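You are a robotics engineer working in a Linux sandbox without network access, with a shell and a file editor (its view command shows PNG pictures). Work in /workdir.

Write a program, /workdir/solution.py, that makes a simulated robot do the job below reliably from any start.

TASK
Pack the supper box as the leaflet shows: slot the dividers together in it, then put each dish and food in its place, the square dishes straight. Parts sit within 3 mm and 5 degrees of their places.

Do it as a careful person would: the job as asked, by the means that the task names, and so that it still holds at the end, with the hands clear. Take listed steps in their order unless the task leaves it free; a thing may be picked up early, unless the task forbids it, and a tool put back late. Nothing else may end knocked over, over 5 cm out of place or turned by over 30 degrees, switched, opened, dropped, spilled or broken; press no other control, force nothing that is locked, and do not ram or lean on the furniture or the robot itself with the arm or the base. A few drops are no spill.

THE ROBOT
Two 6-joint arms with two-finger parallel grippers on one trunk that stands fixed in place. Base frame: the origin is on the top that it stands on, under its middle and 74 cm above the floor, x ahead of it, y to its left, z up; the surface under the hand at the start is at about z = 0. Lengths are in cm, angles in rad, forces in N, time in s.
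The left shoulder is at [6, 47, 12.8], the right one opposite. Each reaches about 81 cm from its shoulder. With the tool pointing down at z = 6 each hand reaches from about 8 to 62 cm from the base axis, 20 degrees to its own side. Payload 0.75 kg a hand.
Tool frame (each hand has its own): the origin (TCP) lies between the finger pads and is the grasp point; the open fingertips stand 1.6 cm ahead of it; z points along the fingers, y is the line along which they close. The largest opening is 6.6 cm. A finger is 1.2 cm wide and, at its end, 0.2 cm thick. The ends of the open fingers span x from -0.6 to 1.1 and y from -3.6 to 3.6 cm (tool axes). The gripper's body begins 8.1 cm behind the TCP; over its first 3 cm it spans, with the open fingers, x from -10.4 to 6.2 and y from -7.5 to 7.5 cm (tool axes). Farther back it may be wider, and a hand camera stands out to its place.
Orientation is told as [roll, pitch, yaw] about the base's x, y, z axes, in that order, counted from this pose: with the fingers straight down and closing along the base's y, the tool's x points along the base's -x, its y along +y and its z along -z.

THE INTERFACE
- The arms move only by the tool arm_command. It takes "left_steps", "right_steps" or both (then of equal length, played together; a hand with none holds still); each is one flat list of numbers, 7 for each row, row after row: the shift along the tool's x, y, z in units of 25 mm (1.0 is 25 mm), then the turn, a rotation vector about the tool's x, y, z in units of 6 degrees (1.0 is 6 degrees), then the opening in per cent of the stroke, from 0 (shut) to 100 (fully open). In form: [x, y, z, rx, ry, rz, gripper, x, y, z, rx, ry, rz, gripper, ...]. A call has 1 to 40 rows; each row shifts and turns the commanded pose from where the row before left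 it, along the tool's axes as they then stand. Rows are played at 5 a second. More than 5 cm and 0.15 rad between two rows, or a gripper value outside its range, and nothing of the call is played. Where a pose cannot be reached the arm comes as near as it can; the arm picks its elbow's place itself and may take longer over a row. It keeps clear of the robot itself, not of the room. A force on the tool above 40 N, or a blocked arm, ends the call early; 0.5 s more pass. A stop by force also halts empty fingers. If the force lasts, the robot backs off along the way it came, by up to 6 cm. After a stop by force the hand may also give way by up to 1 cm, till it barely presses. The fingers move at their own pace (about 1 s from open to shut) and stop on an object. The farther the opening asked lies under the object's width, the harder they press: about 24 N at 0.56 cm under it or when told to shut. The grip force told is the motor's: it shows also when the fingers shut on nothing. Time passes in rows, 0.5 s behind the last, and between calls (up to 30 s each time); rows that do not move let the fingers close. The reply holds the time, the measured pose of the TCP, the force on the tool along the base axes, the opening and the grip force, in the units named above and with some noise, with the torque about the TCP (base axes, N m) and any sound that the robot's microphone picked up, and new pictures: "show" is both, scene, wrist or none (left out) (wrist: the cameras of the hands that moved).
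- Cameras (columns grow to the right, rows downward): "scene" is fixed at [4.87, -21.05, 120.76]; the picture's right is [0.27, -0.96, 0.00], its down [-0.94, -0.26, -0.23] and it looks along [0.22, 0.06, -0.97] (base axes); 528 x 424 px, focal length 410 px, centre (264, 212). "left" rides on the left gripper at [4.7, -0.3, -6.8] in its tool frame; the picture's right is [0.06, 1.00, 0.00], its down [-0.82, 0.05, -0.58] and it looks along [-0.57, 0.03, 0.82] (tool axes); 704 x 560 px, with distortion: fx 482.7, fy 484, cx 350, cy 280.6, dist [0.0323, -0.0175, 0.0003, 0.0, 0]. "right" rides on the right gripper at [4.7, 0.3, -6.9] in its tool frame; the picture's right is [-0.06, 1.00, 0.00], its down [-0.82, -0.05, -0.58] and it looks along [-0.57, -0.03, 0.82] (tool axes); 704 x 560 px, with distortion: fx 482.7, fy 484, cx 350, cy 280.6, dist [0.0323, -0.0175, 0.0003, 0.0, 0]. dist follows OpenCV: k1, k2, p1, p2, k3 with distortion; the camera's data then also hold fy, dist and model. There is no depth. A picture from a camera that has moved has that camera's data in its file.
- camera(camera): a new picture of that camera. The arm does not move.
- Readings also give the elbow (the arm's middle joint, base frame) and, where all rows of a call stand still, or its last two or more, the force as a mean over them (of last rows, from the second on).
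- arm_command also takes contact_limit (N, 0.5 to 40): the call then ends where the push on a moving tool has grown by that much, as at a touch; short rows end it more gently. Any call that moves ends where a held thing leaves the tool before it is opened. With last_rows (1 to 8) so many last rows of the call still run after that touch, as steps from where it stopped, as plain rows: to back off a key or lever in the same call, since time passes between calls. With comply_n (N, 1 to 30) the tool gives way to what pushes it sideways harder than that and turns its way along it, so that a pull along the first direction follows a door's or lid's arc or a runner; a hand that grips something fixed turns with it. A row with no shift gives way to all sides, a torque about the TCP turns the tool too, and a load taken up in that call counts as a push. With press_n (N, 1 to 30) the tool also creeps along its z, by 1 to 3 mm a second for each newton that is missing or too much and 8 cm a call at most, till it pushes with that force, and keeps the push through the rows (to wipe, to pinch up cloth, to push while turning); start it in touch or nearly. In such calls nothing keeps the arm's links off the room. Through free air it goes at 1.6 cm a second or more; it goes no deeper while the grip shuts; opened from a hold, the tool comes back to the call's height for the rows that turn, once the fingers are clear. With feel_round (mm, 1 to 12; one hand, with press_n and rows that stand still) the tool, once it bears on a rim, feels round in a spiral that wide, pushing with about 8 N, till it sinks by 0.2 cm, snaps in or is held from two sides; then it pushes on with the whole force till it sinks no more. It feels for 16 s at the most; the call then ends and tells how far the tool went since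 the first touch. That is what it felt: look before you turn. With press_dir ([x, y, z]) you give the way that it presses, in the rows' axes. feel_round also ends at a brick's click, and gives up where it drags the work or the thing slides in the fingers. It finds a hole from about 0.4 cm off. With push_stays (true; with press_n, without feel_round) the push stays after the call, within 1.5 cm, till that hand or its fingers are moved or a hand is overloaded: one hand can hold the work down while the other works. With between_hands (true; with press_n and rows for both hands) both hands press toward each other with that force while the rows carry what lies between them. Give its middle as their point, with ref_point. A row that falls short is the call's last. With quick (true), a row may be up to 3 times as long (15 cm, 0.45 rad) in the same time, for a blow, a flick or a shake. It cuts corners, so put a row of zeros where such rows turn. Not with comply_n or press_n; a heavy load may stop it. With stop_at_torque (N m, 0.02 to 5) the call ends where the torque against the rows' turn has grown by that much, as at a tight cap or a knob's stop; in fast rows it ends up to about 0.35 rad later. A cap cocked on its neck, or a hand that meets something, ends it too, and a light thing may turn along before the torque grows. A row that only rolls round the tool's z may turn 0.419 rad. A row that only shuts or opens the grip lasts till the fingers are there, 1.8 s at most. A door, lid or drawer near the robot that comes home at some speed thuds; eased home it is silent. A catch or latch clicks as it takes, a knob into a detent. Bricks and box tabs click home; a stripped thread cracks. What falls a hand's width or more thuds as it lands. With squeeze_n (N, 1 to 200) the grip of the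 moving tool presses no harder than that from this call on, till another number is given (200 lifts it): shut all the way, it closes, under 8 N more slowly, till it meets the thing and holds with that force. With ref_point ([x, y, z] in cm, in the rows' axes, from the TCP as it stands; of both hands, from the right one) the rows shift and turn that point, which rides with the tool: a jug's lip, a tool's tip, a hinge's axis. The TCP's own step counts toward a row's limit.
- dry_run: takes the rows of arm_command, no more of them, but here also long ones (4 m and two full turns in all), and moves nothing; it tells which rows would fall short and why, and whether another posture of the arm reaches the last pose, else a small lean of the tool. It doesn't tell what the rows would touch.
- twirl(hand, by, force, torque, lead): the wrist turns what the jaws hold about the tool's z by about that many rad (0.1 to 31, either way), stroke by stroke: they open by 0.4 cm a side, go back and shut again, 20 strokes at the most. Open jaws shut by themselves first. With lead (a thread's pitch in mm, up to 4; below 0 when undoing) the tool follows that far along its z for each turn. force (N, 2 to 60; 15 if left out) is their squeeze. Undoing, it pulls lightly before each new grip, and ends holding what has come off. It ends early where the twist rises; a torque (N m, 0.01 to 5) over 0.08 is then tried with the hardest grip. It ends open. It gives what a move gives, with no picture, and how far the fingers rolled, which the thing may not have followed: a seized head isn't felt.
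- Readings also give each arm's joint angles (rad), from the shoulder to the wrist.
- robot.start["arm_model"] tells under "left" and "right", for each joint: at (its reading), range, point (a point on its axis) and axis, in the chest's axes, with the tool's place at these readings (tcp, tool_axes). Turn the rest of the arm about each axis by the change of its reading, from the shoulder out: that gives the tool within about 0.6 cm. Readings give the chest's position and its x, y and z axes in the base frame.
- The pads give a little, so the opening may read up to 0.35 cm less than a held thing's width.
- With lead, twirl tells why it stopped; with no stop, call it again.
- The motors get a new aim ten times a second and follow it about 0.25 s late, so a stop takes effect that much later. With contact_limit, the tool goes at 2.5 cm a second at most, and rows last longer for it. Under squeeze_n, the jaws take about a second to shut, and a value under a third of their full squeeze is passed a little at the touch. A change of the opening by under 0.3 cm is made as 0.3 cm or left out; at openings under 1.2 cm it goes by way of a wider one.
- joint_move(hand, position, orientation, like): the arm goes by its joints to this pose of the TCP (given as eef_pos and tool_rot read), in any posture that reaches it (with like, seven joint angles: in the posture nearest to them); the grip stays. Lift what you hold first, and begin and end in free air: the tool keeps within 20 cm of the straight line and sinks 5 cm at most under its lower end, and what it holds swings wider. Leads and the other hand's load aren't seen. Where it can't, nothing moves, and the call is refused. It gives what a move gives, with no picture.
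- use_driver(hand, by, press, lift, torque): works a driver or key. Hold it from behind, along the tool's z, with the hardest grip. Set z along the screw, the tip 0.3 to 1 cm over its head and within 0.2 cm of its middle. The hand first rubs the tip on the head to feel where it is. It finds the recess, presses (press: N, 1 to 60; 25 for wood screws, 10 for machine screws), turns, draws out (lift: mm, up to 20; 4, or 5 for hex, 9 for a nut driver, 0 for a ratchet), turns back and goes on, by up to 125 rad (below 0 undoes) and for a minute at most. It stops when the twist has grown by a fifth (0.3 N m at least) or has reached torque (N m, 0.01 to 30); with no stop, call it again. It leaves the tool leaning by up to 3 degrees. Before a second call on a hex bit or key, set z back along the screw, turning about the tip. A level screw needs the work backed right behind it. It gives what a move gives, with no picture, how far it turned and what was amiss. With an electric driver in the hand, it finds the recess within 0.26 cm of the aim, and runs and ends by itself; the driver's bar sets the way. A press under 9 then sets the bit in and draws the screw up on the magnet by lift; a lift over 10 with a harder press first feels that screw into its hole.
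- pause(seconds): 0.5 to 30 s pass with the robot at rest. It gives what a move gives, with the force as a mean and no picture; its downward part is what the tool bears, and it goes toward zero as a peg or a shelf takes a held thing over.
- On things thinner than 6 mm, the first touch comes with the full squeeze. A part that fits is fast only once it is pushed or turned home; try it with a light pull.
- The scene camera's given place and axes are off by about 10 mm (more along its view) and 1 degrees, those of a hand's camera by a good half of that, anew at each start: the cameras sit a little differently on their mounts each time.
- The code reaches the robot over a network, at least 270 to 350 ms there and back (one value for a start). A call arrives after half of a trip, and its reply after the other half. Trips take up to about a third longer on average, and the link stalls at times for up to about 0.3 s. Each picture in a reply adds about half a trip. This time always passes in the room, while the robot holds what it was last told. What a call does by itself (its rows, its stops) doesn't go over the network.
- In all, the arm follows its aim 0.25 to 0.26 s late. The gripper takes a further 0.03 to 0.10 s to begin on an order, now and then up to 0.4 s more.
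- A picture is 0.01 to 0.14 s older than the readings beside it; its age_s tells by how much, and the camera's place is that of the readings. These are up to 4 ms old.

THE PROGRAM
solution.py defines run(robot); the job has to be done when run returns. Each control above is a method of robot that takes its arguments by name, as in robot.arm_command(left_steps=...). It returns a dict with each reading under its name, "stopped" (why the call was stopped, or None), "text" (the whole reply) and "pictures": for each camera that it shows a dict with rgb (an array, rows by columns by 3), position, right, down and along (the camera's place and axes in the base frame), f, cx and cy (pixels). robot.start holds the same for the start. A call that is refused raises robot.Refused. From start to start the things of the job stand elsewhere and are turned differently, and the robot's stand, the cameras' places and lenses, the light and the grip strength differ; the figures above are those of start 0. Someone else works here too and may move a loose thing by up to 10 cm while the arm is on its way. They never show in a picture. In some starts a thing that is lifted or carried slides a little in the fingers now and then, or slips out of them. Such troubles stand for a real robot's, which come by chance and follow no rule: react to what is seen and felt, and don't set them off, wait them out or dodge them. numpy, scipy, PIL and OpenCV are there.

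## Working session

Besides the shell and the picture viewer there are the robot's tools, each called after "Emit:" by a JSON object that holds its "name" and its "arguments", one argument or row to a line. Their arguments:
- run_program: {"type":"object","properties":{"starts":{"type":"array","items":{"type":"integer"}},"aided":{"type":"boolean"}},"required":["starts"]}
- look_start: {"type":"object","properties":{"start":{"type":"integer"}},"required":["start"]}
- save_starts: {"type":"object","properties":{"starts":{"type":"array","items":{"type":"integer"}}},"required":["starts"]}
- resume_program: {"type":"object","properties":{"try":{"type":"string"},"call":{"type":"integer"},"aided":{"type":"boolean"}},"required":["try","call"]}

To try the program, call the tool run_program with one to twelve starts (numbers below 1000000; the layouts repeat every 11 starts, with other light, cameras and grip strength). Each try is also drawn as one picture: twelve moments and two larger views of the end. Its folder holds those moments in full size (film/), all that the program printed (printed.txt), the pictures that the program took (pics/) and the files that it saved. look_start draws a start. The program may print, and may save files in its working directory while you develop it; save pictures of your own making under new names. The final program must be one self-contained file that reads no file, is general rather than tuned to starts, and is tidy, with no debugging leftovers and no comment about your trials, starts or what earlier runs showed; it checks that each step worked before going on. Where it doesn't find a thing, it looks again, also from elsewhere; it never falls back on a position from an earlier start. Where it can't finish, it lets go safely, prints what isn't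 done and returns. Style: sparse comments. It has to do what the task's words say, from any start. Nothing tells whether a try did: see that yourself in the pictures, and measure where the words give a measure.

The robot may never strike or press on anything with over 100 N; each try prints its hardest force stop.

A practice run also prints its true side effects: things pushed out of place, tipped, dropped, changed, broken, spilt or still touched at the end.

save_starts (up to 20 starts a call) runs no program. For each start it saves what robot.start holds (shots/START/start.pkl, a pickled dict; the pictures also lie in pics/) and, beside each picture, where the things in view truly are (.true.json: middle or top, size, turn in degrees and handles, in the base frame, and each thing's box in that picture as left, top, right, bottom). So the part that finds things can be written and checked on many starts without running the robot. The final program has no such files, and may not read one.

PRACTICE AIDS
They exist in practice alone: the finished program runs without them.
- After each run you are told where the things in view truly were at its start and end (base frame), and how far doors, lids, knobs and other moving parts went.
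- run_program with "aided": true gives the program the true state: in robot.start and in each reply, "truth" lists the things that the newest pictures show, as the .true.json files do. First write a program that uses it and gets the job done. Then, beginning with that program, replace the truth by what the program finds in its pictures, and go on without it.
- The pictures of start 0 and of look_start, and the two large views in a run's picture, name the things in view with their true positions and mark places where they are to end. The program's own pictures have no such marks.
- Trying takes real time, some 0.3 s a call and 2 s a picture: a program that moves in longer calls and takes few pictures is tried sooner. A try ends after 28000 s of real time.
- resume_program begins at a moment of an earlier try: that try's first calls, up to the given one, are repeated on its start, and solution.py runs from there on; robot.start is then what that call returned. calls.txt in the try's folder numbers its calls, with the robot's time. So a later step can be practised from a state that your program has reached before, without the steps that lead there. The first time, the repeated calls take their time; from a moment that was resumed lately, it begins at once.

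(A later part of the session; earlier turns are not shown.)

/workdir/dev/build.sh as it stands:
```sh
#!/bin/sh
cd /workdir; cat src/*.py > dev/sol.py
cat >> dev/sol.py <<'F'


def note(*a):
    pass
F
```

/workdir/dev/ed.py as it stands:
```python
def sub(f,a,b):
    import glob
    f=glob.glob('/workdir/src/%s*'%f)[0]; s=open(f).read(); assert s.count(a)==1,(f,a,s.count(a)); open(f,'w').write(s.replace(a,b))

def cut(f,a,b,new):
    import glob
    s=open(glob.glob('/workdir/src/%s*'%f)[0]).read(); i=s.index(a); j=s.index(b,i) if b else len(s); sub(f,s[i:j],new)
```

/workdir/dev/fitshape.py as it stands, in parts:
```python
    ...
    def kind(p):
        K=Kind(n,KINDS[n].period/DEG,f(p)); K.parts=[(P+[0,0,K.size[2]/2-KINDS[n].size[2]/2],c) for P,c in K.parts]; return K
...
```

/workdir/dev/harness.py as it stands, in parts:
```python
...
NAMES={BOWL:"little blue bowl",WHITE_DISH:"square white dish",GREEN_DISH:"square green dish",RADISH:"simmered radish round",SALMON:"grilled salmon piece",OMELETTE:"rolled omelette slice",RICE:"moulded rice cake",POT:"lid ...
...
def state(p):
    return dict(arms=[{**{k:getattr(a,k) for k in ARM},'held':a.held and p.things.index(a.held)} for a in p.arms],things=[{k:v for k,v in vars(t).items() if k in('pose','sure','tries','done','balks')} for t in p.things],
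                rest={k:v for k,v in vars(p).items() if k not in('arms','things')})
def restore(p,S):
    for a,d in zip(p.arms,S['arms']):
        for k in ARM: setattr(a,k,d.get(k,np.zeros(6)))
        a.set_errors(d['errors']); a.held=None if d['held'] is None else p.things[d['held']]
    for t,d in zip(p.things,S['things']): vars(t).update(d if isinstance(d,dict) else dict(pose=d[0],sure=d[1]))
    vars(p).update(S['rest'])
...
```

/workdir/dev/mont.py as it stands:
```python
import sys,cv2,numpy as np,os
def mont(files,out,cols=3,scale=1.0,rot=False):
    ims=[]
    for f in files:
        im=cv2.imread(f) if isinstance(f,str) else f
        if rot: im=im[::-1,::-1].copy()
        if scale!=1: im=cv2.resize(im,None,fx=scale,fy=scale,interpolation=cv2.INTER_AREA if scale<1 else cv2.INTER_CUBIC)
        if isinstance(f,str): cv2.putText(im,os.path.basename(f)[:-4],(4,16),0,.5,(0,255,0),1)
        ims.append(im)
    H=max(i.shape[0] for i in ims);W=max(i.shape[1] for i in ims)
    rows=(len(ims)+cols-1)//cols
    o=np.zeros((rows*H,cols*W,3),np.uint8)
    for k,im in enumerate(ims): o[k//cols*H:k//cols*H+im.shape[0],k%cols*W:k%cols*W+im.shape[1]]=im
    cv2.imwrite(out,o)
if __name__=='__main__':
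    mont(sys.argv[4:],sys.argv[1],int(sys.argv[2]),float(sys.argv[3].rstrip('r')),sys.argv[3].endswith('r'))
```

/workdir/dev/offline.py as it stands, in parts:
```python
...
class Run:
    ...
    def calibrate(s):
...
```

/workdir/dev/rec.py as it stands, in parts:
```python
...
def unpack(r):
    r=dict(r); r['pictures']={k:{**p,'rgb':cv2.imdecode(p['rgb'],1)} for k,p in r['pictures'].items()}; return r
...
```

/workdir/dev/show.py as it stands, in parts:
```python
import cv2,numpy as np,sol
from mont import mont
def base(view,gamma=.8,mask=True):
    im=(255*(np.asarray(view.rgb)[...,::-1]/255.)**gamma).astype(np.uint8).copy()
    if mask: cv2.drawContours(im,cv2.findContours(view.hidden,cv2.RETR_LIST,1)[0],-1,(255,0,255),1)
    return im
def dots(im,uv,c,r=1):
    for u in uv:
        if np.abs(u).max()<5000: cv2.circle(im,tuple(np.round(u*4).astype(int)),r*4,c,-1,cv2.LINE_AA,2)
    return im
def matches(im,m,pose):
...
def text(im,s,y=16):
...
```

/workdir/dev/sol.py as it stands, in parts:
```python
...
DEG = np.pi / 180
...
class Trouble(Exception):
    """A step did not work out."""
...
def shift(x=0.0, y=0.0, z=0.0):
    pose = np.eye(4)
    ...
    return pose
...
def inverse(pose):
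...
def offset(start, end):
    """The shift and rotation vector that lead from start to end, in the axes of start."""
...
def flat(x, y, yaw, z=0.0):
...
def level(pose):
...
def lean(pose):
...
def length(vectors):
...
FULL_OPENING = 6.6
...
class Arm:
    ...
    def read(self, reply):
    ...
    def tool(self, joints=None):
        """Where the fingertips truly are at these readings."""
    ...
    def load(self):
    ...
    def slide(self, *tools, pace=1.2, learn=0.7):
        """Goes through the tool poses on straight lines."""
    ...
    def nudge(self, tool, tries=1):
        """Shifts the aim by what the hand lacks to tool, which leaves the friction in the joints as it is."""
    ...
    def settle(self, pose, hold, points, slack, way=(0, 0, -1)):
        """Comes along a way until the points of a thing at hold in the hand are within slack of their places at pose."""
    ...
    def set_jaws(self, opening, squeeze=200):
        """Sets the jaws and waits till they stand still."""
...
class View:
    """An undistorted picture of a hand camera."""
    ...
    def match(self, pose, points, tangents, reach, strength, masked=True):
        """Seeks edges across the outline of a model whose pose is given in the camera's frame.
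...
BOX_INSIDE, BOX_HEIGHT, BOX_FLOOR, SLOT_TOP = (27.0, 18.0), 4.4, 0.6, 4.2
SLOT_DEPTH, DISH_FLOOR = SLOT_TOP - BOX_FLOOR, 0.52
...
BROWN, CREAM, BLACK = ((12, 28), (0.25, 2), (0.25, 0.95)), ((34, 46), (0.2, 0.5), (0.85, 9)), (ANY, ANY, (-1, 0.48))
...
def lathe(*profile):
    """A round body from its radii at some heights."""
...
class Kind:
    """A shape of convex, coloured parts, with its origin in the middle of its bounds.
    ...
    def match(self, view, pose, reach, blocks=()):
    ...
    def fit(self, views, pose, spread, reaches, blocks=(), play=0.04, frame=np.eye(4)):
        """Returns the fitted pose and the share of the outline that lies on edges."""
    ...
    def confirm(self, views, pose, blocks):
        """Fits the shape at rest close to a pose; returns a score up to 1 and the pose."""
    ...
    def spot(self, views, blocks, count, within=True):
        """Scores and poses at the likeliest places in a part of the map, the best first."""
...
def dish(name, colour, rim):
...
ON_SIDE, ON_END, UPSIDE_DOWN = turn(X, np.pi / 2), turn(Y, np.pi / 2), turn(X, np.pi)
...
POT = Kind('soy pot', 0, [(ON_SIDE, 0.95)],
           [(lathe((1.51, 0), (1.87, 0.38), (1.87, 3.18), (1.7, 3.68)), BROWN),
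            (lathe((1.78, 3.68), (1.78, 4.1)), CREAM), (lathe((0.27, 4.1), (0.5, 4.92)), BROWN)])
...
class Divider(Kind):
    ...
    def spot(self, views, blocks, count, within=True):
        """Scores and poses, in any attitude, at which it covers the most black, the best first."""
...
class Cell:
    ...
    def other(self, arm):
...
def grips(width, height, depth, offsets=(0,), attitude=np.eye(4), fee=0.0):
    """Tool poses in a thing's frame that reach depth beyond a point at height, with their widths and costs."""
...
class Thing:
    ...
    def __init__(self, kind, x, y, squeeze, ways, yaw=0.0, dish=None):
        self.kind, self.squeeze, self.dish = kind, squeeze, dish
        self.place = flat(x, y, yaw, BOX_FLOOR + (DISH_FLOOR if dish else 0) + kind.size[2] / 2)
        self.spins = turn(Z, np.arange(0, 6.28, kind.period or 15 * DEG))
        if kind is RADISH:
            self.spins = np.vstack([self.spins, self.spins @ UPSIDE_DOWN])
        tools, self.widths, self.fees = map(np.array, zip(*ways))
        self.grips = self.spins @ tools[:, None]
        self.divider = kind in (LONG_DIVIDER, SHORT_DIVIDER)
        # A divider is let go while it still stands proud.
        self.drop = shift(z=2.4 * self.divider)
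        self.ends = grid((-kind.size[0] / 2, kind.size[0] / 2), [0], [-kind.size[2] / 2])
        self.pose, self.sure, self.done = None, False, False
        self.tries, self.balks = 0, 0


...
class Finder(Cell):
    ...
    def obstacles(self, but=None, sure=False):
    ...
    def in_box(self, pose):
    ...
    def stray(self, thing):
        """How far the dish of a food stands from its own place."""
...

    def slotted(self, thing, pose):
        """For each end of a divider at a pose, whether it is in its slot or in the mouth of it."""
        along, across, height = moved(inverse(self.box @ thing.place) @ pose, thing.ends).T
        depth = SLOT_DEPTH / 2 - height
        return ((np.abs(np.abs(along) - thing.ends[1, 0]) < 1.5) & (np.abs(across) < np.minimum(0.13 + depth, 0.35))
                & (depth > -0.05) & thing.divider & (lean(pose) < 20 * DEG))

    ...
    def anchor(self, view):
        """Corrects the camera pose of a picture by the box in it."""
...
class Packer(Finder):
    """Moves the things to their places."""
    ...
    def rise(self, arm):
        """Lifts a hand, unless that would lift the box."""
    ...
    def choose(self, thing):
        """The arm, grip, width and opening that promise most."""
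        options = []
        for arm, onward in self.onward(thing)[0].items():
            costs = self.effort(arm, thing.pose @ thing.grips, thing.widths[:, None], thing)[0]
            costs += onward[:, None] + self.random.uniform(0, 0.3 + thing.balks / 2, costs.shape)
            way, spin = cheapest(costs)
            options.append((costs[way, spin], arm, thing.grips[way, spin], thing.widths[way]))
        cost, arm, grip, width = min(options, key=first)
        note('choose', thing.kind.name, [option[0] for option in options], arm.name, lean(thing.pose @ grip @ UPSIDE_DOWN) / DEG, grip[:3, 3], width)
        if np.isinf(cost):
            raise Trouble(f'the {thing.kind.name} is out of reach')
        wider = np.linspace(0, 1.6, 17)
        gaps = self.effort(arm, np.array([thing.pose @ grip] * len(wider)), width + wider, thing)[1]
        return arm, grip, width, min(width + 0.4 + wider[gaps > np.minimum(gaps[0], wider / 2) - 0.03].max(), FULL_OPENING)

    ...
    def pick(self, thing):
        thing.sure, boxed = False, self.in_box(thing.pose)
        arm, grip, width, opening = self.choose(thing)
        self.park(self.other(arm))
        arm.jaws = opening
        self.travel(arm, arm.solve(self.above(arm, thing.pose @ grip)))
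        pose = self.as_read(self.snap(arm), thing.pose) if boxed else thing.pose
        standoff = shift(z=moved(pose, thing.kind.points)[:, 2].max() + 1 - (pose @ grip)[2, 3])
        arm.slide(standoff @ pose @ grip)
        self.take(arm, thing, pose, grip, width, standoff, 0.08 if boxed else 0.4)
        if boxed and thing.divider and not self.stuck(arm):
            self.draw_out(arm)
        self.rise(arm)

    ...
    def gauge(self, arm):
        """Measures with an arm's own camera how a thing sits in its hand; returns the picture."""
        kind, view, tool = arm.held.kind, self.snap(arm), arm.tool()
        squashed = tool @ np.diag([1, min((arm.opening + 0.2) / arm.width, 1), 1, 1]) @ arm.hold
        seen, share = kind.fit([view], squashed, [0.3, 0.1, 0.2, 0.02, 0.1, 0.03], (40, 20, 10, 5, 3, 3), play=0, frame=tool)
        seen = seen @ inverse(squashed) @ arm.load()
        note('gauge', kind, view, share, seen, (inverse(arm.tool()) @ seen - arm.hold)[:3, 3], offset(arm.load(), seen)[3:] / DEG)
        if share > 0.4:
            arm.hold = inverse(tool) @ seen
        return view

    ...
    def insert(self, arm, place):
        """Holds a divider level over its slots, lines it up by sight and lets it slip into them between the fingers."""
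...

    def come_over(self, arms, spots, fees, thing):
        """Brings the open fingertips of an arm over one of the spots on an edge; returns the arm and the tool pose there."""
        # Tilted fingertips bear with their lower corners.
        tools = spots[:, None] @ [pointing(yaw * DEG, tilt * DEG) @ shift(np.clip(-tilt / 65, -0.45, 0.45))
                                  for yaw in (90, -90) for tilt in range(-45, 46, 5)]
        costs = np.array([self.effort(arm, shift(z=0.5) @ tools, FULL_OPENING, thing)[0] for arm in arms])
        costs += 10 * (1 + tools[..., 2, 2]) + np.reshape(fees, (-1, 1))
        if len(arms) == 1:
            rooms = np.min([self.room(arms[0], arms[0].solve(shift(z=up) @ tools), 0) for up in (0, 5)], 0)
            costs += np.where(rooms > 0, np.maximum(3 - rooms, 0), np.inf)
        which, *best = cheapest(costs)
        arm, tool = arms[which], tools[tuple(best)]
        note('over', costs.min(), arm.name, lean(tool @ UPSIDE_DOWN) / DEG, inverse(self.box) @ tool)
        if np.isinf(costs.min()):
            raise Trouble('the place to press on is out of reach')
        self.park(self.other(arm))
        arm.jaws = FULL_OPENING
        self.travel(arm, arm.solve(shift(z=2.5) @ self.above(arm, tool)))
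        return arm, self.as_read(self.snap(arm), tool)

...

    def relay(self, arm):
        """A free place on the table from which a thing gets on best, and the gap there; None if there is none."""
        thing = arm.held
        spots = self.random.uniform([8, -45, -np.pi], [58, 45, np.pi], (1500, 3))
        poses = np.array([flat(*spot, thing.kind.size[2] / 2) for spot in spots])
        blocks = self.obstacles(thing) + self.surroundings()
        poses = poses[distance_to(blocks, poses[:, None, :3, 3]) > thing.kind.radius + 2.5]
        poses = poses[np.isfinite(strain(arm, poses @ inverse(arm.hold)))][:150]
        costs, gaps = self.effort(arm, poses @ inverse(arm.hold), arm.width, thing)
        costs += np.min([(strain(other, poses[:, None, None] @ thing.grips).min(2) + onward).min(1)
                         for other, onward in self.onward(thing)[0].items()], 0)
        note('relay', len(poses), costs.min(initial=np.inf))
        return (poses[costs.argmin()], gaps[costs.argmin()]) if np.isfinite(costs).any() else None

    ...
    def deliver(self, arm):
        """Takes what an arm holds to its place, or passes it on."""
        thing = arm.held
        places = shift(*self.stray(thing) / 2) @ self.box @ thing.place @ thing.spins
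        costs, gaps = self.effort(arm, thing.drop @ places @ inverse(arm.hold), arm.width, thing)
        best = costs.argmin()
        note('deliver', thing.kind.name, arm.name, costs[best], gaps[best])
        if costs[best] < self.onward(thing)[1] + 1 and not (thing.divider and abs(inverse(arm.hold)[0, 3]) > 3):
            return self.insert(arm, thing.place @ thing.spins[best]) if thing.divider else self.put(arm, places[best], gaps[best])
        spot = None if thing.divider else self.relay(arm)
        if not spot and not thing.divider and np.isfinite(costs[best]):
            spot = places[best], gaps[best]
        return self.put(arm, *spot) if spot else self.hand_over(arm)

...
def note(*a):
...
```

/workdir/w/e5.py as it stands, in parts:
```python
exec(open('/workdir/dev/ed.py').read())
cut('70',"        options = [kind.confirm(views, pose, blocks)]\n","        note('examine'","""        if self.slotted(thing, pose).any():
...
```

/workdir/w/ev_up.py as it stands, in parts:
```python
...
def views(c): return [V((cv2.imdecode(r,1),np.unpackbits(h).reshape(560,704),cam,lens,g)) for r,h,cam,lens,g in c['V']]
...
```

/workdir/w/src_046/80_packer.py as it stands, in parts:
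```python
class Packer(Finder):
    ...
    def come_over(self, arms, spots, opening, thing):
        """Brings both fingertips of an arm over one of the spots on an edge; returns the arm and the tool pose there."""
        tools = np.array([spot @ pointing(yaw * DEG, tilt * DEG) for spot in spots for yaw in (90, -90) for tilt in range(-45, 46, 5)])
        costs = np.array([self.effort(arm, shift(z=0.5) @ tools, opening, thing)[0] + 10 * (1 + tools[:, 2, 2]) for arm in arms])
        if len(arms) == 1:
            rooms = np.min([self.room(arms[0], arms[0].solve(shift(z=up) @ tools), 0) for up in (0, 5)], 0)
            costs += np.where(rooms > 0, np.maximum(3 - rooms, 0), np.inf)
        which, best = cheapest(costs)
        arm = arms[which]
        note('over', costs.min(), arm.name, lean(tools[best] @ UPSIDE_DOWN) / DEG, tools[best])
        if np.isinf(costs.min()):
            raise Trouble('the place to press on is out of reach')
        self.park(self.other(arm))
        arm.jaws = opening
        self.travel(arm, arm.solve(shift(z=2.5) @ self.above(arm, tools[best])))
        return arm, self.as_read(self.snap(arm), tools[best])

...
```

View /workdir/w/a.jpg

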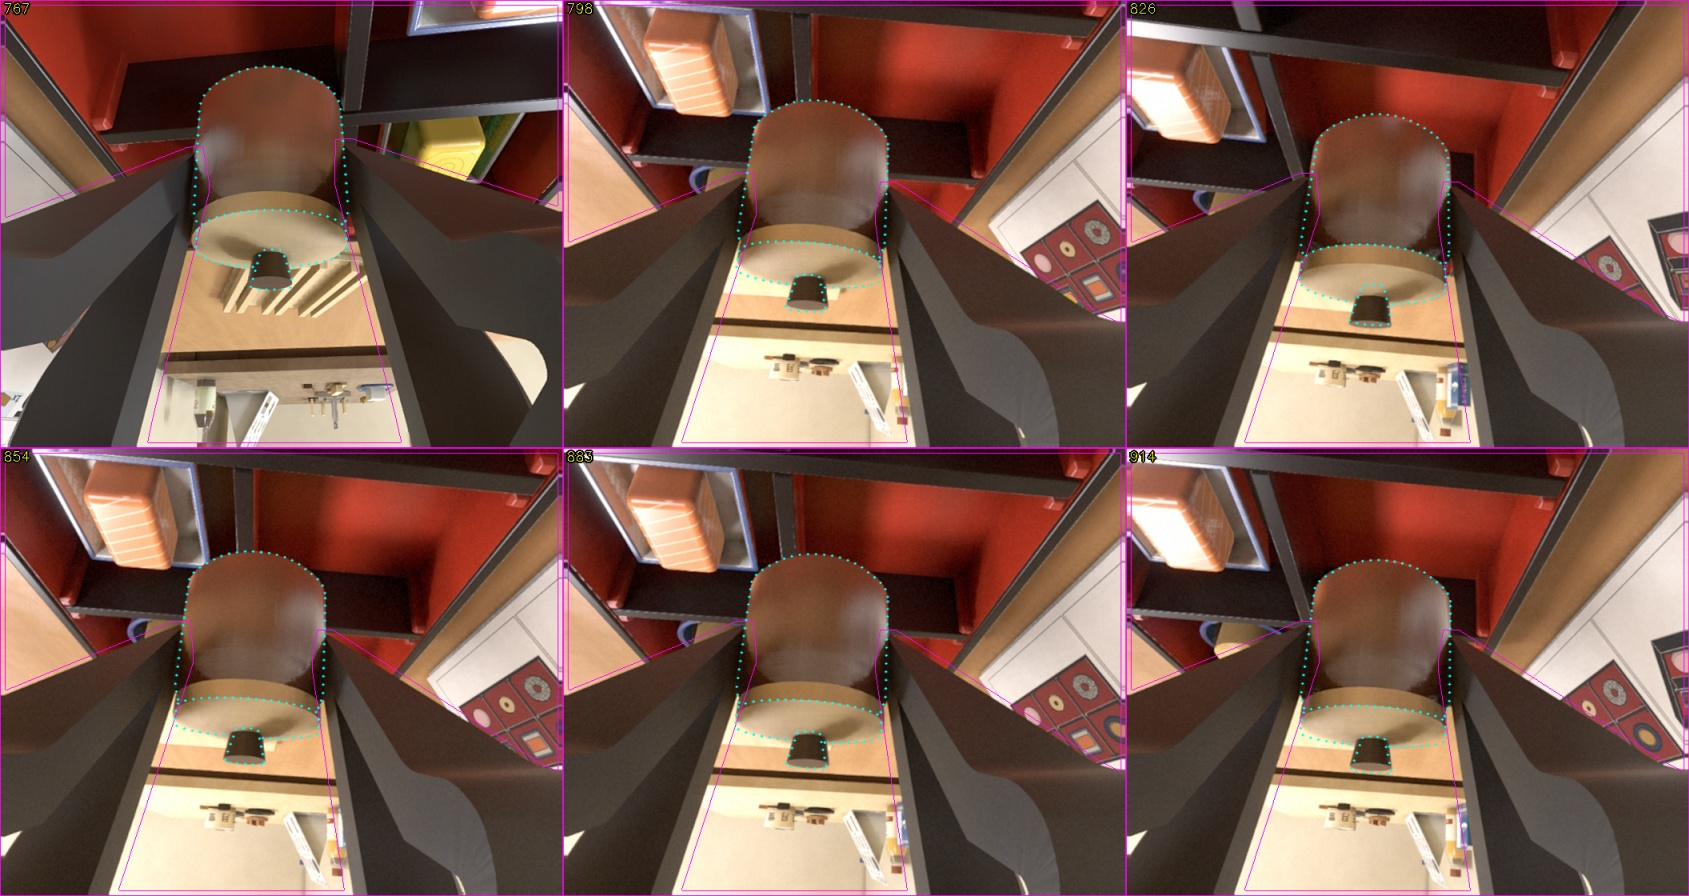

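```bash
cd /workdir; cat dev/rec.py; python3 - <<'E'
import glob,re,collections,numpy as np
D=collections.defaultdict(list)
for f in sorted(glob.glob('/workdir/runs/05[4-9]*/log.txt')+glob.glob('/workdir/runs/060*/log.txt')):
    last=None
    for l in open(f):
        w=l.split()
        if w[3]=='gauge':
            name=re.match(r'\S+ \S+ \S+ gauge ([a-z ]+) ',l).group(1).strip(); v=[[float(x) for x in m.split()] for m in re.findall(r'\[([^\]]*)\]',l)]
            share=float(l.split(name)[1].split()[0]); last=[f.split('/')[-2],int(w[0]),name,share,v[0],v[1],None]; D[name].append(last)
        if w[3]=='miss' and last and last[2] in l and last[6] is None:
            v=[float(x) for x in re.findall(r'\[([^\]]*)\]',l)[0].split()]; last[6]=np.hypot(*v[:2])
for n,L in D.items():
    r=np.array([np.hypot(*x[5][:2]) for x in L]); m=np.array([x[6] if x[6] is not None else np.nan for x in L]); big=r>4
    print(n,len(L),'tilt>4:',big.sum(),'miss small %.2f big %.2f'%(np.nanmedian(m[~big]),np.nanmedian(m[big]) if big.any() else 0))
    for x in L:
        if np.hypot(*x[5][:2])>4 and n in('soy pot',): print('    ',x)
E
```

```text
"""dev wrapper: records calls and replies"""
import pickle, numpy as np, cv2, time, os
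def pack(r):
    r=dict(r); r['pictures']={k:{**p,'rgb':cv2.imencode('.png',p['rgb'])[1]} for k,p in (r.get('pictures') or {}).items()}; return r
def unpack(r):
    r=dict(r); r['pictures']={k:{**p,'rgb':cv2.imdecode(p['rgb'],1)} for k,p in r['pictures'].items()}; return r
class Rec:
    def __init__(s,robot,name='rec.pkl'):
        s.robot=robot; s.start=robot.start; s.Refused=robot.Refused; s.f=open(name,'wb'); s.n=0; s.truth={}; s.note(robot.start)
        pickle.dump(('start',{},pack(robot.start)),s.f)
    def note(s,r):
        s.last=r
        for t in r.get('truth') or []: s.truth[t['name']]=t
    def __getattr__(s,name):
        if name.startswith('__'): raise AttributeError(name)
        def call(**k):
            r=getattr(s.robot,name)(**k); s.n+=1; s.note(r); pickle.dump((name,k,pack(r)),s.f); s.f.flush(); return r
        return call
def load(path):
    out=[]
    with open(path,'rb') as f:
        while True:
            try: out.append(pickle.load(f))
            except (EOFError,pickle.UnpicklingError): return out
class End(BaseException): pass
class Replay:
    class Refused(Exception): pass
    def __init__(s,path,strict=True):
        s.L=load(path); s.start=unpack(s.L[0][2]); s.n=0; s.strict=strict; s.truth={}; s.note(s.start)
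    note=Rec.note
    def __getattr__(s,name):
        if name.startswith('__'): raise AttributeError(name)
        def call(**k):
            s.n+=1
            if s.n>=len(s.L): raise End('end of record')
            nm,kk,r=s.L[s.n]
            if nm!=name or set(kk)!=set(k): raise End(f'diverged at {s.n}: {name} {list(k)} vs {nm} {list(kk)}')
            if s.strict:
                for a in k:
                    if a.endswith('_steps') and (len(k[a])!=len(kk[a]) or np.abs(np.array(k[a])-kk[a]).max()>.15): raise End(f'rows differ at {s.n}')
            r=unpack(r); s.note(r); return r
        return call
green dish 81 tilt>4: 1 miss small 0.11 big 0.34
white dish 97 tilt>4: 0 miss small 0.16 big 0.00
blue bowl 63 tilt>4: 1 miss small 0.08 big 0.35
omelette 56 tilt>4: 14 miss small 0.08 big 0.16
salmon 60 tilt>4: 24 miss small 0.08 big 0.08
radish 54 tilt>4: 3 miss small 0.07 big 0.06
bean sweet 89 tilt>4: 19 miss small 0.16 big 0.16
soy pot 53 tilt>4: 5 miss small 0.08 big 0.20
     ['056_start89', 715, 'soy pot', 0.63, [-0.07, -0.02, 0.06], [6.32, 4.99, -0.67], np.float64(0.2)]
     ['056_start89', 744, 'soy pot', 0.57, [-0.04, -0.0, -0.13], [-5.05, -5.71, -0.07], np.float64(0.2)]
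     ['057_start100', 743, 'soy pot', 0.66, [-0.09, 0.02, -0.04], [5.28, 5.48, -0.38], np.float64(0.3905124837953327)]
     ['057_start101', 697, 'soy pot', 0.46, [-0.1, -0.0, -0.11], [4.79, -1.16, -0.15], np.float64(0.07280109889280519)]
     ['060_start122', 755, 'soy pot', 0.62, [0.07, -0.01, -0.41], [-3.99, -3.37, 0.62], np.float64(0.194164878389476)]
rice cake 49 tilt>4: 0 miss small 0.08 big 0.00
```

```bash
cd /workdir; nproc; cat > w/gset.py <<'E'
import sys; sys.path.insert(0,"/workdir/dev")
import glob,pickle,re
from multiprocessing import Pool
from rec import load
def one(d):
    try: L=load(d+'/rec.pkl')
    except Exception as e: return []
    cks=sorted(int(f.split('/')[-1][:-4]) for f in glob.glob(d+'/ck/*.pkl')); out=[]
    for l in open(d+'/log.txt'):
        w=l.split()
        if w[3]=='gauge':
            n=int(w[0])
            if n>=len(L) or not L[n][2]['pictures']: continue
            c=[c for c in cks if c<=n]
            if c: out.append((d,n,pickle.load(open(d+'/ck/%d.pkl'%c[-1],'rb')),L[n][2]))
    return out
if __name__=='__main__':
    D=sorted(glob.glob('/workdir/runs/05[5-7]_*')+glob.glob('/workdir/runs/060_*'))
    with Pool(4) as P: R=sum(P.map(one,D),[])
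    print(len(D),len(R)); pickle.dump(R,open('/workdir/w/gset.pkl','wb'))
E
python3 w/gset.py; ls -la w/gset.pkl
cat > w/gtest.py <<'E'
import sys; sys.path.insert(0,"/workdir/dev")
import pickle,collections
import sol; from sol import *
import harness; from rec import unpack
from multiprocessing import Pool
cv2.setNumThreads(1)
R=pickle.load(open('/workdir/w/gset.pkl','rb'))
POT2=Kind('soy pot',0,[],[(lathe((1.51,0),(1.87,0.38),(1.87,3.18),(1.7,3.68)),BROWN),(lathe((1.78,3.68),(1.78,4.1)),CREAM),(lathe((0.27,4.1),(0.5,4.92)),BROWN)],[(lathe((1.78,4.1)),CREAM)])
def one(k):
    d,n,S,reply=R[k]; r=type('R',(),{})(); r.start=pickle.load(open(d+'/start.pkl','rb')); p=Packer(r); harness.restore(p,S); reply=unpack(reply)
    arm=[a for a in p.arms if a.held]
    if not arm or arm[0].name not in reply['pictures']: return None
    arm=arm[0]; arm.read(reply); view=View(arm,reply['pictures'][arm.name]['rgb']); kind=arm.held.kind; tool=arm.tool()
    T=[t for t in reply['truth'] if t['name']==harness.NAMES[kind]]
    if not T: return None
    squashed=tool@np.diag([1,min((arm.opening+0.2)/arm.width,1),1,1])@arm.hold; out=[]
    for kd,reaches in [(kind,(40,20,10,5,3,3)),(kind,(20,10,5,3,3)),(kind,(10,10,5,3,3))]+[(POT2,(40,20,10,5,3,3)),(POT2,(10,10,5,3,3))]*(kind is POT):
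        seen,share=kd.fit([view],squashed,[0.3,0.1,0.2,0.02,0.1,0.03],reaches,play=0,frame=tool); seen=seen@inverse(squashed)@arm.load()
        out.append((share,lean(seen)/DEG,length(offset(arm.load(),seen)[3:]),(seen-arm.load())[:3,3]))
    return kind.name,d.split('/')[-1],n,T[0]['tilt'],lean(arm.load())/DEG,out
if __name__=='__main__':
    with Pool(4) as P: O=[o for o in P.map(one,range(len(R)),8) if o]
    pickle.dump(O,open('/workdir/w/gout.pkl','wb'))
E
OMP_NUM_THREADS=1 python3 w/gtest.py; cat > w/gev.py <<'E'
import pickle,numpy as np,collections
O=pickle.load(open('/workdir/w/gout.pkl','rb')); D=collections.defaultdict(list)
for o in O: D[o[0]].append(o)
for n,L in D.items():
    V={'prior':lambda o:o[4],'A':lambda o:o[5][0][1],'20':lambda o:o[5][1][1],'10':lambda o:o[5][2][1]}
    for k in (0,0.5,1): V['best%.1f'%k]=lambda o,k=k:max(o[5][:3:2],key=lambda f:f[0]-k*f[2])[1]
    if n=='soy pot':
        V['lid']=lambda o:o[5][3][1]; V['lid10']=lambda o:o[5][4][1]; V['lidbest']=lambda o:max(o[5][3:],key=lambda f:f[0]-.5*f[2])[1]
    print(n,len(L),'true>4: %d'%sum(o[3]>4 for o in L),'|',' | '.join('%s %.1f %d'%(k,np.mean([abs(f(o)-o[3]) for o in L]),sum(abs(f(o)-o[3])>3.5 for o in L)) for k,f in V.items()))
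E
python3 w/gev.py
```

```text
2
44 479
-rw-r--r-- 1 agent agent 234393984 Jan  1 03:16 w/gset.pkl
green dish 65 true>4: 3 | prior 0.7 3 | A 0.7 1 | 20 0.7 1 | 10 0.6 1 | best0.0 0.6 1 | best0.5 0.6 1 | best1.0 0.6 1
white dish 78 true>4: 4 | prior 0.8 3 | A 0.5 0 | 20 0.4 0 | 10 0.4 0 | best0.0 0.4 0 | best0.5 0.4 0 | best1.0 0.4 0
blue bowl 49 true>4: 1 | prior 3.7 1 | A 3.7 1 | 20 3.8 2 | 10 3.8 2 | best0.0 3.7 2 | best0.5 3.7 2 | best1.0 3.7 2
omelette 45 true>4: 2 | prior 4.4 1 | A 5.5 7 | 20 5.6 7 | 10 5.5 7 | best0.0 5.6 7 | best0.5 5.5 7 | best1.0 5.5 7
salmon 48 true>4: 2 | prior 4.9 2 | A 6.3 14 | 20 6.4 14 | 10 6.3 14 | best0.0 6.3 14 | best0.5 6.3 14 | best1.0 6.3 14
radish 42 true>4: 7 | prior 5.3 3 | A 4.6 1 | 20 4.9 2 | 10 4.6 1 | best0.0 4.6 1 | best0.5 4.6 1 | best1.0 4.6 1
bean sweet 72 true>4: 18 | prior 36.5 18 | A 36.4 22 | 20 36.5 21 | 10 36.3 23 | best0.0 36.4 23 | best0.5 36.5 23 | best1.0 36.5 23
soy pot 42 true>4: 0 | prior 0.4 0 | A 1.0 4 | 20 0.4 0 | 10 0.4 0 | best0.0 0.4 0 | best0.5 0.4 0 | best1.0 0.4 0 | lid 0.6 1 | lid10 0.4 0 | lidbest 0.4 0
rice cake 38 true>4: 0 | prior 0.5 0 | A 0.6 0 | 20 0.6 0 | 10 0.8 1 | best0.0 0.6 0 | best0.5 0.6 0 | best1.0 0.6 0
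```

```bash
cd /workdir; python3 - <<'E'
import pickle
O=pickle.load(open('/workdir/w/gout.pkl','rb'))
for o in O:
    if o[3]>12 or o[4]>12: print(o[:4],'%.0f'%o[4],'%.2f %.0f'%o[5][0][:2])
E
```

```text
('radish', '055_start91', 671, 177) 177 0.96 176
('radish', '055_start92', 796, 16) 1 1.00 16
('radish', '055_start93', 833, 13) 0 1.00 13
('radish', '056_start102', 718, 176) 177 0.94 176
('salmon', '056_start90', 828, 38) 1 0.69 2
('bean sweet', '057_start101', 541, 171) 1 0.58 1
('bean sweet', '057_start101', 573, 169) 1 0.53 3
('bean sweet', '057_start101', 603, 168) 1 0.63 3
('bean sweet', '057_start101', 634, 179) 1 0.66 5
('bean sweet', '057_start101', 646, 176) 2 0.32 3
('bean sweet', '057_start101', 776, 180) 1 0.61 8
('bean sweet', '057_start101', 839, 170) 1 0.50 7
('bean sweet', '057_start101', 870, 170) 1 0.60 7
('bean sweet', '057_start101', 900, 169) 1 0.50 6
('bean sweet', '057_start101', 931, 169) 1 0.83 3
('bean sweet', '057_start101', 942, 168) 1 0.07 3
('bean sweet', '057_start101', 971, 177) 1 0.65 4
('bean sweet', '057_start101', 1002, 180) 1 0.65 7
('bean sweet', '057_start101', 1036, 180) 1 0.62 7
('bean sweet', '057_start101', 1046, 168) 1 0.78 1
('blue bowl', '057_start102', 1279, 161) 2 0.60 4
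('radish', '057_start103', 680, 180) 0 0.95 1
('omelette', '057_start104', 602, 179) 2 0.96 8
('salmon', '057_start99', 763, 179) 1 0.87 5
('radish', '060_start124', 672, 179) 179 0.79 178
```

```bash
cd /workdir; cp -r src w/src_061; python3 - <<'E'
exec(open('/workdir/dev/ed.py').read())
sub('80',"""        seen, share = kind.fit([view], squashed, [0.3, 0.1, 0.2, 0.02, 0.1, 0.03], (40, 20, 10, 5, 3, 3), play=0, frame=tool)
""","""        fits = [kind.fit([view], squashed, [0.3, 0.1, 0.2, 0.02, 0.1, 0.03], reaches + (10, 5, 3, 3), play=0, frame=tool)
                for reaches in ((40, 20), (10,))]
        seen, share = max(fits, key=lambda fit: fit[1] - 0.5 * length(offset(squashed, fit[0])[3:]))
""")
sub('70',"        self.tries, self.balks = 0, 0\n","        self.tries, self.balks, self.bias = 0, 0, np.zeros(3)\n")
sub('80',"""        \"\"\"The arm, grip, width and opening that promise most.\"\"\"""","""        \"\"\"The arm, grip, width and opening that promise most; None if no grip fits.\"\"\"""")
sub('80',"""        if np.isinf(cost):
            raise Trouble(f'the {thing.kind.name} is out of reach')
        wider""","""        if np.isinf(cost):
            return None
        wider""")
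sub('80',"""        thing.sure, boxed = False, self.in_box(thing.pose)
        arm, grip, width, opening = self.choose(thing)
        self.park""","""        thing.sure, boxed, choice = False, self.in_box(thing.pose), self.choose(thing)
        if not choice and boxed and thing.kind.hollow and lean(thing.pose) < 15 * DEG:
            return self.tow(thing)
        if not choice:
            raise Trouble(f'the {thing.kind.name} is out of reach')
        arm, grip, width, opening = choice
        miss = (thing.pose - self.target(thing))[:3, 3] * [1, 1, 0]
        self.park""")
sub('80',"""0.08 if boxed else 0.4)
        if boxed and thing.divider""","""0.08 if boxed else 0.4)
        # After a second near miss, the next aim allows for it.
        thing.bias = thing.bias + 0.6 * miss * (thing.tries > 1 and length(miss) < 0.6)
        if boxed and thing.divider""")
sub('70',"""    def slotted(self, thing, pose):""","""    def target(self, thing):
        \"\"\"The place of a thing; for a food, halfway between that in the box and that in its dish.\"\"\"
        return shift(*self.stray(thing) / 2) @ self.box @ thing.place

    def slotted(self, thing, pose):""")
sub('80',"shift(*self.stray(thing) / 2) @ self.box @ thing.place @ thing.spins","shift(*-thing.bias) @ self.target(thing) @ thing.spins")
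sub('80',"""    def come_over(self, arms, spots, fees, thing):
        \"\"\"Brings the open fingertips of an arm over one of the spots on an edge; returns the arm and the tool pose there.\"\"\"""","""    def come_over(self, arms, spots, fees, thing, opening=FULL_OPENING):
        \"\"\"Brings an arm over one of the spots, closing along its x; returns the arm and the tool pose at the spot.\"\"\"""")
sub('80',"shift(z=0.5) @ tools, FULL_OPENING, thing)[0]","shift(z=0.5) @ tools, opening, thing)[0]")
sub('80',"raise Trouble('the place to press on is out of reach')","raise Trouble('the place to push on is out of reach')")
sub('80',"""    def relay(self, arm):""","""    def tow(self, thing):
        \"\"\"With the shut fingers inside it, draws a dish away from the walls of its compartment.\"\"\"
        step = min(((self.box @ other.place - thing.pose)[:3, 3] * [1, 1, 0] for other in self.things[3:]), key=length)
        spots = level(thing.pose) @ thing.spins @ shift(z=BOX_FLOOR + DISH_FLOOR)
        arm, tool = self.come_over(self.arms, spots, -10 * np.abs(spots[:, :3, 0] @ step), thing, 0)
        tool, way = shift(z=0.5) @ tool, tool[:3, 1] @ step
        wall = tool @ shift(y=way + np.copysign(thing.kind.size[0] / 2 - 0.8, way))
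        note('tow', thing.kind.name, step, way)
        arm.set_jaws(0)
        arm.slide(shift(z=3.5) @ tool)
        arm.settle(tool, np.eye(4), np.zeros((1, 3)), 0.15)
        arm.slide(wall, pace=0.3, learn=0)
        arm.nudge(wall, 2)
        note('towed', offset(wall, arm.tool()))
        arm.slide(tool @ shift(y=way), learn=0)
        thing.pose = shift(*way * tool[:3, 1]) @ thing.pose
        self.rise(arm)

    def relay(self, arm):""")
E
sed -i "s/'done','balks')/'done','balks','bias')/" dev/harness.py; sh dev/build.sh; cat dev/full.py; sed -n '80,$p' dev/harness.py
python3 w/r133c.py | grep gauge
cat > w/sweep.py <<'E'
import sys,glob,pickle,collections; sys.path.insert(0,'/workdir/dev')
import sol; from sol import *
import harness
rng=np.random.default_rng(int(sys.argv[1])); C=collections.defaultdict(lambda:[0,0,0])
class Towed(Exception): pass
for d in sorted(glob.glob('/workdir/runs/060_*'))[int(sys.argv[1])::2]:
    r=type('R',(),{})(); r.start=pickle.load(open(d+'/start.pkl','rb'))
    S=pickle.load(open(max(glob.glob(d+'/ck/*.pkl'),key=lambda f:int(f.split('/')[-1][:-4])),'rb'))
    for k in (3,4,5,9,10,11):
        for _ in range(8):
            p=Packer(r); harness.restore(p,S); t=p.things[k]
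            for o in p.things[k+1:]: o.pose=None
            yaw=rng.normal(0,0.2); ext=t.kind.size[0]/2*((abs(np.cos(yaw))+abs(np.sin(yaw))) if t.kind.period else 1)
            xy=np.clip(rng.uniform(-1.3,1.3,2),-1,1)*(4.3-ext); t.pose=p.box@t.place@flat(*xy,yaw)
            c=C[t.kind.name]; c[0]+=1
            if not p.choose(t):
                c[1]+=1
                if t.kind.hollow:
                    def park(a): raise Towed()
                    p.park=park
                    try: p.tow(t)
                    except Towed: c[2]+=1
                    except Trouble as e: print(e)
                else: print(d[-3:],t.kind.name,xy)
print(dict(C))
E
(OMP_NUM_THREADS=1 python3 w/sweep.py 0 > w/s0.txt 2>&1 & OMP_NUM_THREADS=1 python3 w/sweep.py 1 > w/s1.txt 2>&1; wait); cat w/s0.txt w/s1.txt
```

```text
import sys; sys.path.insert(0,'/workdir/dev'); import harness
def run(robot): harness.go(robot,troubles=14)
    if resume: Packer.take_stock=lambda p:None
    try: body(Packer(robot)) if body else sol.run(robot)
    except Abort: log('ABORT')
    except Exception: log('CRASH',traceback.format_exc()); print('CRASH')
    finally: Packer.__init__=init
def auto(robot,cands):
    for name,n in cands:
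        r=load('/workdir/runs/%s/rec.pkl'%name); base=int(open('/workdir/runs/%s/log.txt'%name).readline().split()[0]) if 'calibrated' not in open('/workdir/runs/%s/log.txt'%name).read() else 0
        if n-base<len(r) and all(np.abs(np.subtract(r[n-base][2][h+'_eef_pos'],robot.start[h+'_eef_pos'])).max()<.5 for h in('left','right')): return name,n
    raise SystemExit('no match')
def stocked(batch):
    """replaces take_stock by what an earlier batch found on the same start"""
    def take_stock(p):
        mine=p.arms[0].robot.start['pictures']['scene']['rgb'].astype(float)
        d=min(glob.glob('/workdir/runs/%s_*'%batch),key=lambda d:np.abs(pickle.load(open(d+'/start.pkl','rb'))['pictures']['scene']['rgb']-mine).mean())
        S=pickle.load(open(d+'/ck/%d.pkl'%min(int(os.path.basename(f)[:-4]) for f in glob.glob(d+'/ck/*.pkl')),'rb'))
        for a,s in zip(p.arms,S['arms']): a.set_errors(s['errors']); a.gain=s['gain']
        for t,s in zip(p.things,S['things']): vars(t).update(s)
        vars(p).update(S['rest']); sol.note('calibrated',p.box)
    Packer.take_stock=take_stock
def dropper(robot,which,call,part,after=None):
    """dev only: lets the thing fall in the call-th long move after it was gripped"""
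    follow=Arm.follow; count=[0]
    def hooked(arm,path,pace=3.5,learn=0.0):
        p=sol.note.p
        if count[0]>=0 and arm.held is p.things[which] and length((arm.tool(path[-1])-arm.tool())[:3,3])>4:
            count[0]+=1
            if count[0]>call:
                count[0]=-1; P=np.vstack([arm.joints,*path]); s=np.r_[0,np.cumsum(length(np.diff(P,axis=0)))]; t=part*s[-1]
                follow(arm,[*P[1:][s[1:]<t],np.array([np.interp(t,s,c) for c in P.T])],pace); sol.note('DROP',arm.load())
                jaws=arm.jaws; arm.set_jaws(min(arm.width+2,6.6)); arm.jaws=jaws; raise Trouble('dropped')
        follow(arm,path,pace,learn)
    Arm.follow=hooked
def drops(plan):
    """dev only: plan maps a thing's number to [long moves before the fall, part of that move]"""
    follow=Arm.follow
    def hooked(arm,path,pace=3.5,learn=0.0):
        p=sol.note.p; k=p.things.index(arm.held) if arm.held else None
        if k in plan and length((arm.tool(path[-1])-arm.tool())[:3,3])>4:
            plan[k][0]-=1
            if plan[k][0]<0:
                P=np.vstack([arm.joints,*path]); s=np.r_[0,np.cumsum(length(np.diff(P,axis=0)))]; t=plan.pop(k)[1]*s[-1]
                follow(arm,[*P[1:][s[1:]<t],np.array([np.interp(t,s,c) for c in P.T])],pace); sol.note('DROP',p.things[k],arm.load())
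                jaws=arm.jaws; arm.set_jaws(min(arm.width+2,6.6)); arm.jaws=jaws; raise Trouble('dropped')
        follow(arm,path,pace,learn)
    Arm.follow=hooked
  gauge 0.69 [-0.19 -0.   -0.14] [ 0.76 -0.63 -0.76]
  gauge 0.63 [-0.09  0.01  0.09] [ 0.43 -0.36 -0.1 ]
  gauge 0.66 [-0.37 -0.   -0.26] [-0.26 -0.23  0.42]
  gauge 0.68 [-0.12  0.   -0.09] [0.21 0.   0.13]
  gauge 0.67 [-0.17  0.   -0.15] [-0.29 -0.59 -0.09]
  gauge 0.56 [-0.33  0.01 -0.33] [-0.15  7.21 -0.24]
  gauge 0.71 [-0.07 -0.02 -0.09] [ 0.67  7.44 -0.33]
  gauge 0.68 [-0.16  0.   -0.25] [-0.41 -0.05  0.5 ]
  gauge 0.70 [-0.1   0.02 -0.2 ] [-0.1  -0.01 -0.16]
118 bean sweet [ 1.87 -1.87]
118 soy pot [2.43 2.43]
120 soy pot [ 2.43 -2.43]
122 bean sweet [ 1.87 -1.87]
122 soy pot [ 2.43 -2.43]
122 rice cake [1.16 1.61]
128 bean sweet [ 1.87 -1.87]
{'green dish': [48, 18, 18], 'white dish': [48, 26, 26], 'blue bowl': [48, 0, 0], 'bean sweet': [48, 3, 0], 'soy pot': [48, 3, 0], 'rice cake': [48, 1, 0]}
119 bean sweet [-1.87  1.58]
125 rice cake [-1.61 -1.61]
{'green dish': [40, 14, 14], 'white dish': [40, 17, 17], 'blue bowl': [40, 0, 0], 'bean sweet': [40, 1, 0], 'soy pot': [40, 0, 0], 'rice cake': [40, 1, 0]}
```

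```bash
cd /workdir; cat > w/r133d.py <<'E'
import sys; sys.path.insert(0,"/workdir/dev")
from offline import *
R=Run('061_start133'); R.calibrate(); p=R.p; pot=p.things[10]
POT2=Kind('soy pot',0,[],[(lathe((1.51,0),(1.87,0.38),(1.87,3.18),(1.7,3.68)),BROWN),(lathe((1.78,3.68),(1.78,4.1)),CREAM),(lathe((0.27,4.1),(0.5,4.92)),BROWN)],[(lathe((1.78,4.1)),CREAM)])
L=[]
for c in (767,798,826,854,883,914,941,969,1003):
    view=R.view(c,3.62); arm=view.arm; tool=arm.tool(); G=pot.grips[:9,0]; g=G[np.argmin(np.abs(G[:,2,0]-tool[2,0]))]; s=tool@inverse(g); out=[]
    for kd in (POT,POT2):
        for reaches in ((40,20,10,5,3,3),(20,10,5,3,3),(10,10,5,3,3)):
            seen,share=kd.fit([view],s,[0.3,0.1,0.2,0.02,0.1,0.03],reaches,play=0,frame=tool); out.append('%.2f %4.1f'%(share,offset(s,seen)[4]/DEG))
        out.append('  ')
    print(c,' | '.join(out))
E
python3 w/r133d.py | tail -9
```

```text
767 0.65  7.2 | 0.69 -0.6 | 0.69 -0.6 |    | 0.75 -0.7 | 0.74 -0.7 | 0.37 -7.4 |   
798 0.63  7.1 | 0.63 -0.3 | 0.63 -0.4 |    | 0.71 -0.5 | 0.70 -0.5 | 0.71 -0.5 |   
826 0.66 -0.2 | 0.58 -1.3 | 0.24  2.6 |    | 0.70 -0.3 | 0.35 -8.2 | 0.39  3.0 |   
854 0.63  8.6 | 0.68  0.0 | 0.68  0.0 |    | 0.73 -0.0 | 0.74 -0.0 | 0.74 -0.0 |   
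883 0.66  7.4 | 0.67 -0.6 | 0.67 -0.6 |    | 0.73 -0.8 | 0.73 -0.7 | 0.42 -8.2 |   
914 0.56  7.2 | 0.61 -0.3 | 0.50 -3.4 |    | 0.71 -0.3 | 0.72 -0.3 | 0.44 -6.5 |   
941 0.71  7.4 | 0.66 -0.7 | 0.65 -0.7 |    | 0.73 -0.8 | 0.72 -0.8 | 0.73 -0.8 |   
969 0.64  8.4 | 0.63 -0.1 | 0.68 -0.1 |    | 0.75  0.1 | 0.77  0.1 | 0.40 -7.5 |   
1003 0.62  8.1 | 0.70 -0.0 | 0.70 -0.0 |    | 0.74 -0.1 | 0.74 -0.1 | 0.74 -0.2 |   
```

```bash
cd /workdir; cat > w/pottest.py <<'E'
import sys,glob,pickle,re; sys.path.insert(0,'/workdir/dev')
import sol; from sol import *
import harness; from rec import load,unpack
np.set_printoptions(precision=2,suppress=True,linewidth=220)
POT2=Kind('soy pot',0,[(ON_SIDE,0.95)],[(lathe((1.51,0),(1.87,0.38),(1.87,3.18),(1.7,3.68)),BROWN),(lathe((1.78,3.68),(1.78,4.1)),CREAM),(lathe((0.27,4.1),(0.5,4.92)),BROWN)],[(lathe((1.78,4.1)),CREAM)])
for d in sorted(glob.glob('/workdir/runs/060_*'))[int(sys.argv[1])::2]:
    L=load(d+'/rec.pkl'); r=type('R',(),{})(); r.start=pickle.load(open(d+'/start.pkl','rb'))
    cks=sorted(int(f.split('/')[-1][:-4]) for f in glob.glob(d+'/ck/*.pkl'))
    for l in open(d+'/log.txt'):
        m=re.match(r'(\d+) \S+ \S+ (examine|take) soy pot .*?<(\S+) (\S+) (\S+) y(\S+) t(\S+)>',l)
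        if not m: continue
        n=int(m.group(1)); x,y,z,yaw,t=map(float,m.groups()[2:])
        if t>5: continue
        p=Packer(r); harness.restore(p,pickle.load(open(d+'/ck/%d.pkl'%max([cks[0]]+[c for c in cks if c<n]),'rb'))); views=[]
        for k in [k for k in range(n+1) if L[k][2]['pictures']][-(2 if m.group(2)=='examine' else 1):]:
            rep=unpack(L[k][2]); arm=p.arms['right' in rep['pictures']]; arm.read(rep); views.append(View(arm,rep['pictures'][arm.name]['rgb']))
        pose=flat(x,y,0,z); out=[]
        if p.in_box(pose):
            for v in views: p.anchor(v)
        B=p.obstacles(p.things[10]); s=shift(.15,-.1)@pose
        for kd in (POT,POT2):
            if len(views)>1: sc,f=kd.confirm(views,s,B)
            else: f,sc=kd.fit(views,s,[.4,.4,.05,.01,.01,.1],(30,14,6,3,3),B,0,level(s))
            out.append('%.2f %s'%(sc,(f-pose)[:3,3]))
        print(d[-3:],n,m.group(2),int(p.in_box(pose)),*out)
E
(OMP_NUM_THREADS=1 python3 w/pottest.py 0 > w/s0.txt 2>&1 & OMP_NUM_THREADS=1 python3 w/pottest.py 1 > w/s1.txt 2>&1; wait); cat w/s0.txt w/s1.txt
```

```text
118 89 examine 0 0.86 [0.   0.   0.01] 0.86 [0.   0.01 0.01]
118 616 take 0 0.94 [-0.01 -0.    0.01] 0.88 [-0.01 -0.    0.01]
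118 640 examine 1 0.86 [-0.    0.    0.01] 0.84 [0.01 0.   0.03]
118 702 examine 1 0.87 [-0.  0. -0.] 0.83 [-0.    0.    0.01]
120 88 examine 0 0.74 [ 0.   -0.   -0.01] 0.69 [ 0. -0. -0.]
120 754 take 0 0.91 [0.   0.   0.01] 0.76 [0.   0.01 0.02]
120 773 examine 1 0.94 [ 0.   -0.01  0.02] 0.90 [ 0.01 -0.01  0.04]
120 858 examine 1 0.93 [-0.  0. -0.] 0.92 [ 0.   -0.    0.02]
120 894 examine 1 0.81 [-0. -0.  0.] 0.86 [ 0.   -0.01  0.02]
122 88 examine 0 0.83 [-0.  0.  0.] 0.82 [-0.    0.01  0.  ]
122 681 take 0 0.79 [-0.01  0.01  0.01] 0.81 [ 0.   -0.01 -0.01]
122 704 examine 1 0.86 [0.   0.   0.01] 0.84 [0.01 0.01 0.03]
122 708 examine 1 0.94 [ 0.   -0.01 -0.01] 0.90 [0.01 0.   0.01]
122 714 take 1 0.79 [-0.15 -0.03  0.08] 0.80 [-0.13 -0.03  0.07]
122 736 examine 1 0.80 [0.03 0.01 0.01] 0.80 [0.02 0.02 0.02]
122 740 examine 1 0.72 [-0.  0.  0.] 0.79 [0.   0.   0.01]
122 746 take 1 0.77 [ 0.06 -0.11 -0.04] 0.82 [ 0.07 -0.12 -0.06]
122 768 examine 1 0.89 [ 0.  0. -0.] 0.87 [-0.01  0.    0.02]
122 850 examine 1 0.87 [0. 0. 0.] 0.84 [0.   0.01 0.01]
124 770 examine 1 0.81 [-0.01  0.    0.  ] 0.82 [-0.    0.01  0.01]
124 829 examine 1 0.91 [-0.01 -0.    0.01] 0.91 [-0.   -0.    0.02]
126 90 examine 0 0.86 [-0.  0.  0.] 0.79 [-0.01 -0.    0.  ]
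126 674 take 0 0.89 [ 0. -0.  0.] 0.87 [-0.   -0.01  0.01]
126 693 examine 1 0.91 [-0.01 -0.    0.  ] 0.88 [ 0.01 -0.    0.01]
126 752 examine 1 0.85 [ 0.   -0.    0.01] 0.79 [ 0.01 -0.    0.02]
128 89 examine 0 0.87 [ 0.01 -0.01 -0.13] 0.85 [ 0.01 -0.01 -0.12]
128 912 take 0 0.87 [-0.01 -0.01 -0.02] 0.85 [-0.  0.  0.]
128 934 examine 1 0.81 [0.01 0.01 0.04] 0.86 [0.02 0.01 0.06]
128 999 examine 1 0.83 [-0.   -0.   -0.01] 0.86 [-0. -0.  0.]
119 88 examine 0 0.87 [-0. -0.  0.] 0.80 [-0.01 -0.01  0.01]
119 704 take 0 0.79 [-0.01 -0.    0.  ] 0.84 [-0.01 -0.01  0.  ]
119 723 examine 1 0.93 [ 0.  0. -0.] 0.86 [0.   0.01 0.01]
119 818 examine 1 0.85 [-0. -0. -0.] 0.88 [-0.01 -0.01  0.01]
119 857 examine 1 0.90 [ 0. -0. -0.] 0.92 [-0.   -0.    0.01]
121 89 examine 0 0.75 [-0.    0.   -0.01] 0.73 [-0.   -0.   -0.01]
121 689 take 0 0.92 [-0.01  0.    0.01] 0.77 [-0.01  0.    0.02]
121 709 examine 1 0.92 [-0.01 -0.    0.02] 0.91 [-0.01 -0.    0.02]
121 773 examine 1 0.86 [-0.    0.   -0.01] 0.88 [-0.    0.    0.01]
123 730 examine 1 0.88 [-0.    0.01  0.  ] 0.86 [-0.    0.01  0.01]
123 791 examine 1 0.93 [-0.   -0.    0.01] 0.93 [ 0.   -0.    0.02]
125 89 examine 0 0.85 [0.   0.   0.01] 0.89 [0.   0.   0.02]
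125 681 take 0 0.92 [-0.    0.    0.01] 0.83 [-0.01  0.    0.01]
125 705 examine 1 0.82 [0. 0. 0.] 0.81 [0.   0.01 0.02]
125 765 examine 1 0.94 [0.   0.   0.01] 0.95 [0.   0.   0.01]
127 92 examine 0 0.85 [-0.    0.01  0.01] 0.82 [0.   0.02 0.01]
127 802 take 0 0.93 [-0.   -0.    0.01] 0.90 [-0.    0.    0.02]
127 827 examine 1 0.91 [0.01 0.   0.02] 0.91 [0.01 0.   0.02]
127 892 examine 1 0.90 [-0. -0.  0.] 0.90 [-0.   -0.01  0.01]
```

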